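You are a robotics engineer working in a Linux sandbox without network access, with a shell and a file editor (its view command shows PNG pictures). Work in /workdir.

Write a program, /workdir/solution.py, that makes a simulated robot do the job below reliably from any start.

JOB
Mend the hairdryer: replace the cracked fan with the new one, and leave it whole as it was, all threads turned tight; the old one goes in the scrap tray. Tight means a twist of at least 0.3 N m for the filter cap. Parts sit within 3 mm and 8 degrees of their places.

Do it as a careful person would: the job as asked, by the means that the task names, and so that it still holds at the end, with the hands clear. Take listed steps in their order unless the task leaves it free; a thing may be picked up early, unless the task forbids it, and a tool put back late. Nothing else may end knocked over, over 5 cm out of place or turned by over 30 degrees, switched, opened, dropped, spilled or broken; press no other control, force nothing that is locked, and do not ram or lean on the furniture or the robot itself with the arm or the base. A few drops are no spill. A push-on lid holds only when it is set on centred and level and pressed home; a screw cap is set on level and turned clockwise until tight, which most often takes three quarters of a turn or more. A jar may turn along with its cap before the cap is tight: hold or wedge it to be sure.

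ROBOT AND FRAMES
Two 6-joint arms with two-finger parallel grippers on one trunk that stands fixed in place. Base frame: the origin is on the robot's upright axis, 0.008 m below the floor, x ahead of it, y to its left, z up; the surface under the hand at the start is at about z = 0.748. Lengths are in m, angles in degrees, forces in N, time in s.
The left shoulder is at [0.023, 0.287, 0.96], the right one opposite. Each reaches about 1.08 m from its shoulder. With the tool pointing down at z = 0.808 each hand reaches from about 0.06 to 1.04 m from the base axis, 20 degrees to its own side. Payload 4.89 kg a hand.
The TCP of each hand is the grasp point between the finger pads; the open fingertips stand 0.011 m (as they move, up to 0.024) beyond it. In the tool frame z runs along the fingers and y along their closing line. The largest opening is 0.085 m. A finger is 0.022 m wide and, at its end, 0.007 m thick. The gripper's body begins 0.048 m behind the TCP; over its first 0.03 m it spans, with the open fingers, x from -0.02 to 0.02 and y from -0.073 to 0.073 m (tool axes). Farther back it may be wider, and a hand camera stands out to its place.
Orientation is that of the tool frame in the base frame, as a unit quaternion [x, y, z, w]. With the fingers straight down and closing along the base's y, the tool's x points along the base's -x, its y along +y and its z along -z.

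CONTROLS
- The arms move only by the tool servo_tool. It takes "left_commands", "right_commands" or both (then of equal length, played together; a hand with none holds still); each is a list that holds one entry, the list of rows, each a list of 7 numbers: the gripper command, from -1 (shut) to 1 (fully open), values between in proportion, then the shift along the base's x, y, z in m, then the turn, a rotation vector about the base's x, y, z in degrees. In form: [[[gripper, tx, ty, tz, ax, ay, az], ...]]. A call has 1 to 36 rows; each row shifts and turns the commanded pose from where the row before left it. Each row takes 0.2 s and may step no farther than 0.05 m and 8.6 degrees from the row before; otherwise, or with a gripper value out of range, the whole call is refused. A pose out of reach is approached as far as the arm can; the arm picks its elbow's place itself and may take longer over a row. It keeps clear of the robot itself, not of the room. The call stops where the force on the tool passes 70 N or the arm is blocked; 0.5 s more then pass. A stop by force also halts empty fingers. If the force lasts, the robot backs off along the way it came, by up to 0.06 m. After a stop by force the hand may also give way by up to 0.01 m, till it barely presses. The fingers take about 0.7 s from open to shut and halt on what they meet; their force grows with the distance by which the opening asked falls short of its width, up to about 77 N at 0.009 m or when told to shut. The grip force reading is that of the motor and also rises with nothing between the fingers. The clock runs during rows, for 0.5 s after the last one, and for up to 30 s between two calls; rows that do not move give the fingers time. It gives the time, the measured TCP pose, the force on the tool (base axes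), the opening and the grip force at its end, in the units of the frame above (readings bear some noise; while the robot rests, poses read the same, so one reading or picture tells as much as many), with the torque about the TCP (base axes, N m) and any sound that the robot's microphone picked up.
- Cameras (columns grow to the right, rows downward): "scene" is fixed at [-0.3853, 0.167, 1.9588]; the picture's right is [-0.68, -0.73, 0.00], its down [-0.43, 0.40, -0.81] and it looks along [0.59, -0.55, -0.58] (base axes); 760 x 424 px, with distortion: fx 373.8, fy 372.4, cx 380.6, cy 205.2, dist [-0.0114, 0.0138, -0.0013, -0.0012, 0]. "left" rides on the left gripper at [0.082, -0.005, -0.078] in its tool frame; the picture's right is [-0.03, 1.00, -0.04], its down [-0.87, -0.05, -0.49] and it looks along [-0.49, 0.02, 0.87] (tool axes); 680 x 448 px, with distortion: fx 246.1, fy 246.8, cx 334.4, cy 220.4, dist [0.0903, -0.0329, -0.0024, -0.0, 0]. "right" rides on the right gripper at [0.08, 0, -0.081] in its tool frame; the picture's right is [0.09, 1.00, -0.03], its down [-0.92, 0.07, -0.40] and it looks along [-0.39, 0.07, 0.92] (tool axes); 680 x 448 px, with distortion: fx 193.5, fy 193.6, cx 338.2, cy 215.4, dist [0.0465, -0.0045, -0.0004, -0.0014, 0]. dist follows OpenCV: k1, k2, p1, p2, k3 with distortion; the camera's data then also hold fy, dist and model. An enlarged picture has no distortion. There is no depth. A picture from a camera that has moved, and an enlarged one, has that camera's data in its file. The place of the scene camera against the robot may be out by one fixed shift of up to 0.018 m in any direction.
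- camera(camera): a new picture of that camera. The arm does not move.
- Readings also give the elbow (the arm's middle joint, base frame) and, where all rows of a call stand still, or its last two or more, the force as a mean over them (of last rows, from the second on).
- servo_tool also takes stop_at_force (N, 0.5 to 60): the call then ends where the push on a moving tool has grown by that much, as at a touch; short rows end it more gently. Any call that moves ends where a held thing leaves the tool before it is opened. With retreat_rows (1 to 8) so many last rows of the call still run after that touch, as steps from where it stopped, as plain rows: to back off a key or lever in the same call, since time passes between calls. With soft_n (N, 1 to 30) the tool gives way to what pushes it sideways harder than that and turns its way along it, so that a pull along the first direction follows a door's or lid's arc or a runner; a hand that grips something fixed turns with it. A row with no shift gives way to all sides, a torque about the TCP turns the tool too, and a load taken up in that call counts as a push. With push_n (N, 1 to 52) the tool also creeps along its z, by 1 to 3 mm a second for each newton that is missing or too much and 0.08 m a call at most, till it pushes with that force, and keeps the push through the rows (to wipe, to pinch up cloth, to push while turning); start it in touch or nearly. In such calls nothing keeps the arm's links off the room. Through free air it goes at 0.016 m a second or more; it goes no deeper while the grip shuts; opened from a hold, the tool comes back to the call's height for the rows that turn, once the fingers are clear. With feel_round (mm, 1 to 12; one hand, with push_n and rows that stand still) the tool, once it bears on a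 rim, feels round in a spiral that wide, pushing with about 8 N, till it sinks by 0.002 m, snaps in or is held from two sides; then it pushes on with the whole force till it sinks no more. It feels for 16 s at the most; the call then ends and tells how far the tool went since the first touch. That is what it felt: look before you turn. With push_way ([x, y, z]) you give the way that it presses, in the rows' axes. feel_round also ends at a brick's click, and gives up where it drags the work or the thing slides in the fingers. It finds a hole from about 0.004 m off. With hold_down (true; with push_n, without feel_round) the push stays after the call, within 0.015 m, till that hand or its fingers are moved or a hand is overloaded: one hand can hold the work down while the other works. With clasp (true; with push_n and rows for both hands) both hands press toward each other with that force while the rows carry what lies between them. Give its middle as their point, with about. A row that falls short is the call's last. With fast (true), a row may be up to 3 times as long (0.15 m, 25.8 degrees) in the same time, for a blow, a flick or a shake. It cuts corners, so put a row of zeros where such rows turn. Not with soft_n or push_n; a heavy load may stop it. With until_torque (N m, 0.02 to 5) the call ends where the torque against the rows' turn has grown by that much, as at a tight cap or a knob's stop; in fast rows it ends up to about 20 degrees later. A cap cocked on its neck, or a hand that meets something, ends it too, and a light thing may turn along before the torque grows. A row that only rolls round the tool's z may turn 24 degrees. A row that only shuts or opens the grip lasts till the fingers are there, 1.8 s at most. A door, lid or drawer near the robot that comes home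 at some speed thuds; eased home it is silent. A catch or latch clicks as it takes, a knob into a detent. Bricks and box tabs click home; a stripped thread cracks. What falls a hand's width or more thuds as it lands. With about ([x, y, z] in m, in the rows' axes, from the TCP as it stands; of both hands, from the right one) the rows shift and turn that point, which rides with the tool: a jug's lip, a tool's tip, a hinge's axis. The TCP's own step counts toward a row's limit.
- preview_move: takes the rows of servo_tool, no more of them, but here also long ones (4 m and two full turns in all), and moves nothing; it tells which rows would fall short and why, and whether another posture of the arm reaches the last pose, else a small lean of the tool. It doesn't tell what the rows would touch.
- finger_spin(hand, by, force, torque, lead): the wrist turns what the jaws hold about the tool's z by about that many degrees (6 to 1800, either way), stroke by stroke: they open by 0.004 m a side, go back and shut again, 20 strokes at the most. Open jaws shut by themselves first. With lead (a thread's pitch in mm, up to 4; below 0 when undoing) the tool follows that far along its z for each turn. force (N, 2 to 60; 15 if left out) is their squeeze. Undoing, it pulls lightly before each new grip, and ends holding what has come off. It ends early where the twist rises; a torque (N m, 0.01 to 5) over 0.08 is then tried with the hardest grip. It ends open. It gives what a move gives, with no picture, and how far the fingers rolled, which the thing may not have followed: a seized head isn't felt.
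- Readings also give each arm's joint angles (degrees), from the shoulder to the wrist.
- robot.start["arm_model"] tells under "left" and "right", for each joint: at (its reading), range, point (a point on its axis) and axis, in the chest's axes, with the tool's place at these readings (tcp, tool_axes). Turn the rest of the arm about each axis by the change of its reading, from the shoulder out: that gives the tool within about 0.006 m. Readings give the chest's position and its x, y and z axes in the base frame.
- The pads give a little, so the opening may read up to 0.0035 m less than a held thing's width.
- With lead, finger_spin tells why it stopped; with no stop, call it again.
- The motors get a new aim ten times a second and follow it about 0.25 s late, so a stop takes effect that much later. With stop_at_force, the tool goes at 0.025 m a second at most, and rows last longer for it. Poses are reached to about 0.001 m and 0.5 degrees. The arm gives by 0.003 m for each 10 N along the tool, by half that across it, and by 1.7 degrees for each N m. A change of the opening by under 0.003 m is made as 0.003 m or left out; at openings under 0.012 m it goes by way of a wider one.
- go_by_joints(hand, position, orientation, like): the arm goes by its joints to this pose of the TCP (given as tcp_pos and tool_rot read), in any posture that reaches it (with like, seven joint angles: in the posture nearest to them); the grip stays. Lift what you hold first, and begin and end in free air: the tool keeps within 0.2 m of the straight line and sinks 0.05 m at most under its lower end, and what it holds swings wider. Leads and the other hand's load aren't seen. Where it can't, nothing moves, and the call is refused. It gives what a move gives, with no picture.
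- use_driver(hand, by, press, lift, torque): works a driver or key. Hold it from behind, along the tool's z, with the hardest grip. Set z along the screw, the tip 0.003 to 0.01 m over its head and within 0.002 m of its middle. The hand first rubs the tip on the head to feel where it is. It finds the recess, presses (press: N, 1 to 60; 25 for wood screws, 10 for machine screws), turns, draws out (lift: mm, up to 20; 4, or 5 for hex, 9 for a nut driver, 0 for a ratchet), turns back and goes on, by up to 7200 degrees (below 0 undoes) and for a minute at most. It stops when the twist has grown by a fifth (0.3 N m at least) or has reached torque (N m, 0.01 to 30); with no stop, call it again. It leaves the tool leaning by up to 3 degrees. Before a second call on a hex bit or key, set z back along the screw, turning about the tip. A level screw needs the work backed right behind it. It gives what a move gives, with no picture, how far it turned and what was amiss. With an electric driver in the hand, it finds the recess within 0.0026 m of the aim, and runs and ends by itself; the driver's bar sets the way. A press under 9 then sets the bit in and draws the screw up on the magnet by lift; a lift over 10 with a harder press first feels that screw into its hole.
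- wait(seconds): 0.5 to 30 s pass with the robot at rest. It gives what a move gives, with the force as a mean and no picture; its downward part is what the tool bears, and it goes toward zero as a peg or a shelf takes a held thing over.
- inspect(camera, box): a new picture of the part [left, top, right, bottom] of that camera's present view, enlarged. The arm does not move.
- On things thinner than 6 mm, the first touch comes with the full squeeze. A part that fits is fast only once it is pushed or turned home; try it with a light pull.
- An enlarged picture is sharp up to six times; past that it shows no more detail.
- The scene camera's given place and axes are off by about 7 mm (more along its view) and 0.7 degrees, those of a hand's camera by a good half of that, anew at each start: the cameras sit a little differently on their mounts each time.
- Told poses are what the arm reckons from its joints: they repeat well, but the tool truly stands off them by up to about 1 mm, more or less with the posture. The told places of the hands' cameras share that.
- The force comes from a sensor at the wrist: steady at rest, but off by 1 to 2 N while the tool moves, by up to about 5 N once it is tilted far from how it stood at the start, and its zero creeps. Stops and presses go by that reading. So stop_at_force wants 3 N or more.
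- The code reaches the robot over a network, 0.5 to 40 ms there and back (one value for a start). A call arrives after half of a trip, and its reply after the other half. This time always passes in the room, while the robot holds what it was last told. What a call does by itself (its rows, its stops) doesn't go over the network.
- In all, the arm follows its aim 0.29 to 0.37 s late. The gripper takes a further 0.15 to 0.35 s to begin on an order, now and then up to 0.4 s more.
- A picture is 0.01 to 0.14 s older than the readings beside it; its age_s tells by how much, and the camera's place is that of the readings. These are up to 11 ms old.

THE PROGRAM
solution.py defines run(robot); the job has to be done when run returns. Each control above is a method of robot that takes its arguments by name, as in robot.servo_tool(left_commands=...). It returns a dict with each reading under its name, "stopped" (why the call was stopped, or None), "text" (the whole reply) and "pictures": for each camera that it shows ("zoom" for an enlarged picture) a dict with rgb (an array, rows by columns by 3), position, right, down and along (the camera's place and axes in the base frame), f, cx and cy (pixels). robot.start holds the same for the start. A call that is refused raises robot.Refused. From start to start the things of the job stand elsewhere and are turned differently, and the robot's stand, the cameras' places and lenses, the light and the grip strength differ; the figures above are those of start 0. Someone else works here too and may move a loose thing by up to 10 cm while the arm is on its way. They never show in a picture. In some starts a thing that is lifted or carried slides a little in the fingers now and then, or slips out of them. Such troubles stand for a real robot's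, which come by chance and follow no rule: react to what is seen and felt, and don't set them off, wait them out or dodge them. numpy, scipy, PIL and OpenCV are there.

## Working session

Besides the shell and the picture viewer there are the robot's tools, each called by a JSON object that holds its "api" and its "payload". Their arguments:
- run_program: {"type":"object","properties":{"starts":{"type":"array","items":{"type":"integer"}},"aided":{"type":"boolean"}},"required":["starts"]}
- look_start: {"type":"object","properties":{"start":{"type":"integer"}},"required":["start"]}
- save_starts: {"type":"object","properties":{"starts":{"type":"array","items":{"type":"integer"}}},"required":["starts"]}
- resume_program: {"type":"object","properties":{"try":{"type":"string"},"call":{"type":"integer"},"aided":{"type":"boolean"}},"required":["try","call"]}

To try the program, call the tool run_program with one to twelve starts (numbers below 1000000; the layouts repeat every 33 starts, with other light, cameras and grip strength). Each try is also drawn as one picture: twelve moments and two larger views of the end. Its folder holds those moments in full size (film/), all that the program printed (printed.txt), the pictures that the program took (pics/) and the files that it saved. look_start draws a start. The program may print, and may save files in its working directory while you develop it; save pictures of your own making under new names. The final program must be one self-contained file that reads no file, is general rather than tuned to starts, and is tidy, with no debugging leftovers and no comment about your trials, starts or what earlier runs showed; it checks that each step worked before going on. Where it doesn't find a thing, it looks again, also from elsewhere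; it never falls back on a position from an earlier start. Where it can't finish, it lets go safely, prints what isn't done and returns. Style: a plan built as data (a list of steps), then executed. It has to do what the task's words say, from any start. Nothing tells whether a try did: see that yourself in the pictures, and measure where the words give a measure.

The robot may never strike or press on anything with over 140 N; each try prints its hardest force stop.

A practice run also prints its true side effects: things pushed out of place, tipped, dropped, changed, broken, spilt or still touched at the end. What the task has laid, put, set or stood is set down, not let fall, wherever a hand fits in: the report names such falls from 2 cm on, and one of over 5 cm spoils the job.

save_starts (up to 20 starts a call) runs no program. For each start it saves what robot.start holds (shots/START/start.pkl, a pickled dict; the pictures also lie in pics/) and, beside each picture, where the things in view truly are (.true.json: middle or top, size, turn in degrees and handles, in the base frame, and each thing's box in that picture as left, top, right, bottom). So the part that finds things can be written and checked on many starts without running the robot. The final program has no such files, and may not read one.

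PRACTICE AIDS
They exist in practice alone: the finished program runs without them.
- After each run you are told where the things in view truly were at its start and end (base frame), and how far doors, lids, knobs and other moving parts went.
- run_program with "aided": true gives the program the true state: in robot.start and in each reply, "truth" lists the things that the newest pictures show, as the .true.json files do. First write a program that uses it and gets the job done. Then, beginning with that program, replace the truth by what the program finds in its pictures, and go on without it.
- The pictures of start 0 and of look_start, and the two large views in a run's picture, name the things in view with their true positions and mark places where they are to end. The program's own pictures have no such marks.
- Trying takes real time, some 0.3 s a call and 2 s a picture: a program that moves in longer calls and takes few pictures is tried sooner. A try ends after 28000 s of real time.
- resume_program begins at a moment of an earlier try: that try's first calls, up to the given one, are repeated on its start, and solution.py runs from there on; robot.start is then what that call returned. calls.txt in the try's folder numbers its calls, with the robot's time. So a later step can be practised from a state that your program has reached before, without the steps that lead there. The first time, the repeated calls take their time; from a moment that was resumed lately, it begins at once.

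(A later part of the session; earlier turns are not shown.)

```bash
cd /workdir && cat tmp/dbg.py && cat src/a_arm.py
```

```text
# ---- development only
import pickle, time as _t, traceback, builtins, io
np.set_printoptions(precision=1, suppress=True, linewidth=200)
_LOG = []; _TH = {}; _N = [0]; _JOB = []
class _Robot:
    def __init__(s, r): s._r = r; s.start = r.start; s.Refused = r.Refused; s._note(r.start)
    def _note(s, rep):
        t = rep.get('truth')
        for x in (t or []):
            o = _TH.get(x['name']); held = [a.holds.part.name for a in (_JOB[0].arms if _JOB else []) if a.holds]
            if any('guard' in h for h in held): held += ['lint filter', 'fan guard']
            if o and 'centre' in x and 'centre' in o and any(k in x['name'] for k in ('fan','filter','tray','hairdryer')) and x['name'] not in held and np.linalg.norm(np.subtract(x['centre'], o['centre'])) > 0.008:
                print('      #%d MOVED' % _N[0], x['name'], o['centre'], '->', x['centre'], 'tilt', x['tilt'])
            if 'centre' in x: _TH[x['name']] = x
        s.last_truth = t
    def __getattr__(s, n):
        f = getattr(s._r, n)
        def g(**k):
            rep = f(**k); _N[0] += 1; s._note(rep)
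            ex = {a: b for a, b in rep.items() if not a.startswith(('left', 'right', 'head', 'chest', 'text', 'pictures', 'truth', 'time', 'stopped'))}
            st = rep.get('stopped')
            if n == 'servo_tool' and ex or (st and 'force on the tool changed' not in st):
                h = 'left' if 'left_commands' in k else 'right'
                print('      #%d' % _N[0], {a: b for a, b in k.items() if 'commands' not in a}, st and st[:70], ex, rep.get(h + '_contact_force'), rep.get(h + '_torque'))
            return rep
        return g
def _tname(part): return {'bare fan guard': 'fan guard'}.get(part.name, part.name)
def _true(part):
    x = _TH.get(_tname(part))
    return (at_height(x['centre'], x['foot_top_z'][0]), x['tilt']) if x else (np.full(3, np.nan), None)
def _wrap(cls, name, after):
    f = getattr(cls, name)
    def g(self, *a, **k):
        r = f(self, *a, **k); after(self, r, *a, **k); return r
    setattr(cls, name, g)
def _look(arm, v, at=None, radius=None):
    _LOG.append(dict(n=_N[0], pic=dict(v.picture), hand=arm.name, p=arm.position, axes=arm.axes, w=arm.opening, at=at, radius=radius, truth=arm.robot.last_truth,
                     shift=arm.camera_shift, turn=arm.camera_turn, holds=arm.holds and arm.holds.part.name,
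                     feet=bool(_JOB) and {p.name: f for p, f in _JOB[0].bench.feet.items()},
                     tag=[f.name for f in traceback.extract_stack()[:-2] if f.name not in ('overview', 'g') and f.name[0] != '<'][-1]))
_wrap(Arm, 'look', _look)
def _loc(job, r, arm, part, near, within, *a, **k):
    if 'part' not in _LOG[-1]: _LOG[-1].update(part=part.name, near=near, within=within)
    print('    #%d locate' % _N[0], arm.name, part.name, within, None if r is None else 'vs guess %s vs truth %s' % ((r - near) * 1e3, (r - _true(part)[0]) * 1e3))
_wrap(Job, 'locate', _loc)
_sih = Job.see_in_hand
def _see(job, arm):
    h = arm.holds; f0 = h.foot.copy(); p0 = h.pitch; n = len(_LOG); r = _sih(job, arm)
    if len(_LOG) > n: _LOG[-1].update(part=h.part.name, near=arm.point(f0))
    print('    #%d in hand' % _N[0], h.part.name, 'SLID %s %.0f' % ((h.foot - f0) * 1e3, h.pitch - p0) if r else '', 'vs truth', (arm.point(h.foot) - _true(h.part)[0]) * 1e3, _true(h.part)[1])
    return r
Job.see_in_hand = _see
_wrap(Planner, 'travel', lambda p, r, pose, above=0: pose.aim is not None and print('    #%d travel' % _N[0], pose.arm.name, (pose.aim - p.bench.top) * 1e3, 'yaw %.0f pitch %.0f score %.1f' % (pose.yaw, pose.pitch, pose.score * 1e3)))
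_wrap(Job, 'lower', lambda j, r, pose: print('    #%d lower %.1f' % (_N[0], r * 1e3), pose.arm.force))
_wrap(Job, 'feel_height', lambda j, r, aims, *a: print('    #%d felt %.1f' % (_N[0], (r - np.atleast_2d(aims)[0, 2]) * 1e3)))
_wrap(Job, 'comes_away', lambda j, r, arm: print('    #%d comes away' % _N[0], r, np.array(_FZ[-5:]) - arm.free_force[2]))
_FZ = []
_wrap(Arm, 'play', lambda a, r, *x, **k: _FZ.append(a.force[2]))
_wrap(Job, 'close_on', lambda j, r, pose, part, *a: print('    #%d close' % _N[0], part.name, 'w %.1f of %.1f' % (pose.arm.opening * 1e3, j.width(part) * 1e3), pose.arm.read('grasp_force'), pose.arm.force - pose.arm.free_force))
def _mb(j, r, top, tz):
    _JOB[:] = [j]
    t = _TH.get('filter cap')
    print('    bench', top * 1e3, 'table %.1f scale %.3f heading %.1f' % (tz * 1e3, j.bench.scale, j.bench.heading), t and (t['centre'], t['foot_top_z']), _TH.get('new fan', {}).get('foot_top_z'))
_wrap(Job, 'map_bench', _mb)
_run = run
_OUT = io.StringIO()
def print(*a): builtins.print(*a, *(['#%d' % _N[0]] if str(a[0]).startswith('trouble') else []), file=_OUT)
def _save():
    open('log.txt', 'w').write(_OUT.getvalue())
    for v in _LOG: v['pic']['rgb'] = cv2.imencode('.png', np.asarray(v['pic']['rgb']))[1]
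    b = _JOB and _JOB[0].bench
    pickle.dump(dict(views=_LOG, bench=b and dict(top=b.top, table_z=b.table_z, scale=b.scale, heading=b.heading)), open('log.pkl', 'wb'))
def run(robot):
    t0 = _t.process_time()
    try:
        _run(_Robot(robot))
    except Exception:
        print(traceback.format_exc()[-900:])
    finally:
        print('calls', _N[0], 'cpu %.0f' % (_t.process_time() - t0))
        _save()
def _ex(j, r, part, ground, *a):
    p = BARE_GUARD if BARE_GUARD in j.bench.feet and part is GUARD else part; x = _TH.get(_tname(part), {})
    print('    #%d examine' % _N[0], part.name, (ground - j.bench.top) * 1e3, r and (p.name, 'tilt %.0f' % tilt_of(j.bench.fallen.get(p, UP)), 'vs truth', (j.bench.middle(p) - x.get('centre', 0)) * 1e3), x.get('tilt'))
_wrap(Job, 'examine', _ex)
_ff = fit_fallen
def fit_fallen(*a):
    r = _ff(*a); print('      outline match %.2f in %d views' % (r.match, len(a[0]))); return r
"""Replace the cracked fan of a hairdryer that stands, nozzle down, in a bench stand."""
import itertools
from collections import Counter
from contextlib import suppress
from dataclasses import dataclass, replace

import cv2
import numpy as np
from scipy import ndimage
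from scipy.optimize import least_squares
from scipy.signal import fftconvolve
from scipy.spatial.distance import cdist
from scipy.spatial.transform import Rotation

UP = np.array([0.0, 0.0, 1.0])
FULL_OPENING = 0.085
TALLEST_THING = 0.26        # assumed for whatever the cameras cannot size up
SEEN_FROM_ABOVE = 0.18      # how far behind the dryer's axis the cameras can size things up
LONGEST_STRETCH = 0.812     # shoulder to wrist, with the elbow still a little bent
WIDEST_ROLL = 165.0
LINK_RADII = (0.053, 0.050, 0.055, 0.058, 0.066, 0.060, 0.054, 0.050, 0.050)    # from the wrist up the forearm
SHUT_TIP = np.array([0.0, 0.0, 0.024])          # tool frame: the middle of the shut fingertips
SHUT_CORNER = np.array([0.011, 0.0, 0.024])     # and their lower edge when the tool leans
CAMERA = np.array([0.081, 0.0, -0.080])
SURVEY_HEIGHT = 1.08
PITCHES = (0, 10, 20, 30)
QUARTER_TURN = (-50, 40)    # the widest pitches at which wrist and camera stay off the table
UPRIGHT = 8.0               # degrees by which a part may seem to lean and yet count as upright
AMPLE_ROOM = 0.022
LEAST_ROOM = -0.005         # the balls that stand for the arm are a little larger than it is
JAW_PLAY = 0.014            # by which the open jaws are wider than a part
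SEAT_PLAY = 0.0018          # by which a seated part may seem to stand too high
TURN_STEP = 8.0
THREAD_PITCH = 0.003
MOST_CAP_TURN = 1800.0
TRIES = 5                   # for each step
CAP_TWIST = 0.6             # N m; the job asks for 0.3 at least


class Failed(Exception):
    """A step did not have the effect that it should have had."""


def unit(v):
    return v / np.linalg.norm(v, axis=-1, keepdims=True)


def heading(degrees):
    """Level unit vector(s) at this angle from the base's x."""
    a = np.radians(degrees)
    return np.stack([np.cos(a), np.sin(a), np.zeros_like(a)], axis=-1)


def wrapped(degrees):
    return (degrees + 180.0) % 360.0 - 180.0


def at_height(point, z):
    return np.array([point[0], point[1], z])


def tilt_of(axis):
    return np.degrees(np.arccos(np.clip(axis[..., 2], -1.0, 1.0)))


def apart(a, b):
    """Distance as seen from above."""
    return np.linalg.norm(np.asarray(a)[..., :2] - np.asarray(b)[..., :2], axis=-1)


# --------------------------------------------------------------------------- arms

def tool_axes(yaw, pitch):
    """Tool frame(s) with a level closing line; the fingers lean by pitch toward the heading yaw."""
    yaw, pitch = np.broadcast_arrays(np.asarray(yaw, float), np.radians(pitch))
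    ahead, c, s = heading(yaw), np.cos(pitch)[..., None], np.sin(pitch)[..., None]
    return np.stack([-c * ahead - s * UP, heading(yaw + 90.0), s * ahead - c * UP], axis=-1)


def tip_length(opening):
    """How far the fingertips stand beyond the TCP."""
    return float(np.interp(opening, [0.0, 0.02, 0.04, 0.055, 0.07, 0.085], [0.024, 0.024, 0.022, 0.0197, 0.016, 0.011]))


def hand_balls(opening):
    """Balls (x, y, z, radius; tool frame) that cover fingers, gripper, camera and last wrist link."""
    half, tip = opening / 2, tip_length(opening)
    finger = [(x, half + 0.0035, tip - 0.004, 0.005) for x in (-0.0075, 0.0075)]
    finger += [(0.0, half + 0.003, tip - 0.014, 0.010), (0.0, half + 0.008, tip - 0.030, 0.013),
               (0.0, half + 0.014, tip - 0.050, 0.018), (0.0, 0.034 + 0.45 * half, -0.064, 0.021),
               (0.0, 0.043, -0.088, 0.021)]
    body = [(0.0, 0.0, -0.068, 0.024), (-0.035, 0.0, -0.100, 0.025), (-0.035, 0.0, -0.130, 0.025)]
    camera = [(0.086, 0.0, -0.091, 0.031), (0.055, 0.0, -0.120, 0.026)]
    wrist = [(0.0, 0.0, z, 0.042) for z in (-0.112, -0.15, -0.19, -0.23, -0.265)]
    return np.vstack([finger, np.multiply(finger, [1, -1, 1, 1]), body, camera, wrist])


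class Arm:
    """One arm: its readings, its kinematics and its plain moves."""

    def __init__(self, robot, name, readings):
        self.robot, self.name, self.readings = robot, name, readings
        self.side = 1.0 if name == "left" else -1.0
        self.shoulder = np.add(robot.start["chest position"], robot.start["arm_model"][name]["point"][0])
        self.rest = np.r_[self.shoulder + [0.40, 0.0, 0.19], 0.0, 0.0]
        self.asked_opening = FULL_OPENING
        self.camera_shift = np.zeros(3)
        self.camera_turn = np.zeros(3)
        self.first_view = View(robot.start["pictures"][name], self)
        self.free_force, self.free_torque = self.force, self.read("torque")
        self.holds = None

    def read(self, what):
        return np.array(self.readings[f"{self.name}_{what}"], float)

    @property
    def position(self):
        return self.read("tcp_pos")

    @property
    def axes(self):
        return Rotation.from_quat(self.read("tool_rot")).as_matrix()

    @property
    def opening(self):
        return float(self.read("grip_width"))

    @property
    def force(self):
        return self.read("contact_force")

    @property
    def yaw(self):
        """The tool's heading, counted on past half a turn as the wrist joint counts it."""
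        joints, closing = self.read("joint angles"), self.axes[:, 1]
        by_joints = self.side * (joints[-1] - joints[0])
        return by_joints + wrapped(np.degrees(np.arctan2(-closing[0], closing[1])) - by_joints)

    @property
    def pitch(self):
        return np.degrees(np.arctan2(-self.axes[2, 0], -self.axes[2, 2]))

    @property
    def twist(self):
        """How hard the held thing resists being turned clockwise."""
        return self.read("torque")[2] - self.free_torque[2]

    @property
    def balls(self):
        return self.posture(self.position, self.yaw, self.pitch, self.opening)[1][0]

    def point(self, in_tool):
        return self.position + self.axes @ in_tool

    def between_jaws(self, point):
        """A point in the tool frame, put midway between the jaws."""
        return (point - self.position) @ self.axes * [1.0, 0.0, 1.0]

    def bearing(self, points):
        """The heading from the shoulder to points."""
        return np.degrees(np.arctan2(points[..., 1] - self.shoulder[1], points[..., 0] - self.shoulder[0]))

    def raised(self, corner, z):
        """A pose (x, y, z, yaw, pitch) taken up toward z as far as the arm reaches."""
        corners = np.linspace(corner, np.r_[corner[:2], max(z, corner[2]), corner[3:]], 40)
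        in_reach = self.posture(corners[:, :3], corner[3], corner[4], 0.0)[0]
        return corners[in_reach][-1] if in_reach.any() else corner

    def posture(self, position, yaw, pitch, opening):
        """For n poses: whether each is in reach, and the balls (n, m, 4) that cover hand, wrist and forearm."""
        position = np.atleast_2d(position)
        yaw, pitch, _ = np.broadcast_arrays(yaw, pitch, position[:, 0])
        axes = tool_axes(yaw, pitch)
        along = axes[:, :, 2]
        wrist3 = position - 0.242 * along
        out = wrist3 - self.shoulder
        pan = np.degrees(np.arctan2(out[:, 1], out[:, 0])
                         + self.side * np.arcsin(np.clip(0.134 / apart(wrist3, self.shoulder), 0, 1)))
        across = heading(pan + 90.0)
        link = unit(np.cross(along, across))
        wrist2 = wrist3 - 0.1 * link
        wrist1 = wrist2 + self.side * 0.134 * across
        stretch = np.linalg.norm(wrist1 - self.shoulder, axis=1)
        line = unit(wrist1 - self.shoulder)
        foot = (stretch ** 2 + 0.425 ** 2 - 0.392 ** 2) / (2 * stretch)
        rise = np.sqrt(np.maximum(0.425 ** 2 - foot ** 2, 0.0))
        elbow = self.shoulder + foot[:, None] * line + rise[:, None] * np.cross(line, across)
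        roll = np.degrees(np.arctan2(-np.sum(axes[:, :, 1] * link, 1), -np.sum(axes[:, :, 0] * link, 1)))
        roll = yaw - pan + wrapped(roll - (yaw - pan))
        in_reach = ((stretch < LONGEST_STRETCH) & (stretch > 0.25) & (np.abs(roll) < WIDEST_ROLL)
                    & (np.abs(np.sum(along * across, 1)) < 0.85))
        hand = hand_balls(opening)
        links = [(wrist2 + wrist3) / 2, wrist2 - 0.016 * link, wrist2, (wrist1 + wrist2) / 2, wrist1]
        links += [wrist1 + t * (elbow - wrist1) for t in (0.12, 0.24, 0.36, 0.48)]
        centres = np.concatenate([position[:, None] + np.einsum("nij,mj->nmi", axes, hand[:, :3]),
                                  np.stack(links, axis=1)], axis=1)
        radii = np.broadcast_to(np.r_[hand[:, 3], LINK_RADII], centres.shape[:2])
        return in_reach, np.concatenate([centres, radii[..., None]], axis=2)

    def play(self, steps, **options):
        """Play rows of (shift, turn) with the present grip; the reply of the last call made."""
        grip = float(np.clip(2 * self.asked_opening / FULL_OPENING - 1, -1, 1))
        rows = [[grip, *map(float, step)] for step in steps]
        for first in range(0, len(rows), 36):
            reply = self.robot.servo_tool(**{f"{self.name}_commands": [rows[first:first + 36]]}, **options)
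            self.readings.update(reply)
            if self.holds and (self.opening < self.holds.width - 0.004 or "left the tool" in str(reply["stopped"])):
                hold, self.holds = self.holds, None
                raise Failed(f"the {hold.part.name} slipped out of the fingers")
            if reply["stopped"]:
                break
        return reply

    def stay(self, rows=2, **options):
        return self.play(np.zeros((rows, 6)), **options)

    def grip(self, opening):
        """Set the opening; what the sensor reads before the empty fingers close serves as its zero."""
        if opening < self.asked_opening and self.holds is None:
            self.stay(3)
            self.free_force, self.free_torque = self.force, self.read("torque")
        if opening != self.asked_opening:
            self.asked_opening = opening
            self.stay()

    def shift(self, by, step=0.03, **options):
        count = max(1, int(np.ceil(np.linalg.norm(by) / step)))
        return self.play([np.r_[np.asarray(by) / count, 0, 0, 0]] * count, **options)

    def follow(self, corners, step=0.03):
        """Go through poses (x, y, z, yaw, pitch) in straight lines; the wrist winds by way of the yaws in between."""
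        path = [np.r_[self.position, self.yaw, self.pitch]]
        for corner in corners:
            way = corner - path[-1]
            count = np.ceil(max(np.linalg.norm(way[:3]) / step, np.linalg.norm(way[3:]) / 7.5))
            if np.linalg.norm(way[:3]) > 0.0003 or np.linalg.norm(way[3:]) > 0.5:
                path += list(np.linspace(path[-1], corner, int(count) + 1)[1:])
        if len(path) > 1:
            path = np.array(path)
            frames = Rotation.from_matrix([self.axes, *tool_axes(path[1:, 3], path[1:, 4])])
            turns = (frames[1:] * frames[:-1].inv()).as_rotvec(degrees=True)
            stopped = self.play(np.hstack([np.diff(path[:, :3], axis=0), turns]))["stopped"]
            if stopped:
                raise Failed(stopped)

    def settle(self, position, yaw, pitch):
        """Take out what is left of the way to a pose."""
        for _ in range(3):
            self.follow([np.r_[position, yaw, pitch]], step=0.015)
        if np.linalg.norm(position - self.position) > 0.004:
            raise Failed(f"the {self.name} hand does not get to where it should")

    def touch_down(self, depth, force=4.0):
        """Go down by depth at most; whether the hand, or what it holds, met something."""
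        return bool(self.shift(-depth * UP, step=0.0015, stop_at_force=force)["stopped"])

    def look(self, at=None, radius=None):
        """A picture from the hand's camera: the whole view, or a ball around a point, enlarged."""
        if at is None:
            return View(self.robot.camera(camera=self.name)["pictures"][self.name], self)
        first = self.first_view
        sight = first.sights(first.tcp + first.tool @ ((at - self.position) @ self.axes))
        u, v = first.pixels(sight + radius * np.vstack([np.eye(3), -np.eye(3)]))
        rows, columns = first.rgb.shape[:2]
        box = np.clip([u.min(), v.min(), u.max(), v.max()], [0, 0, 20, 20], [columns - 20, rows - 20, columns, rows])
        return View(self.robot.inspect(camera=self.name, box=box.astype(int).tolist())["pictures"]["zoom"], self)
```

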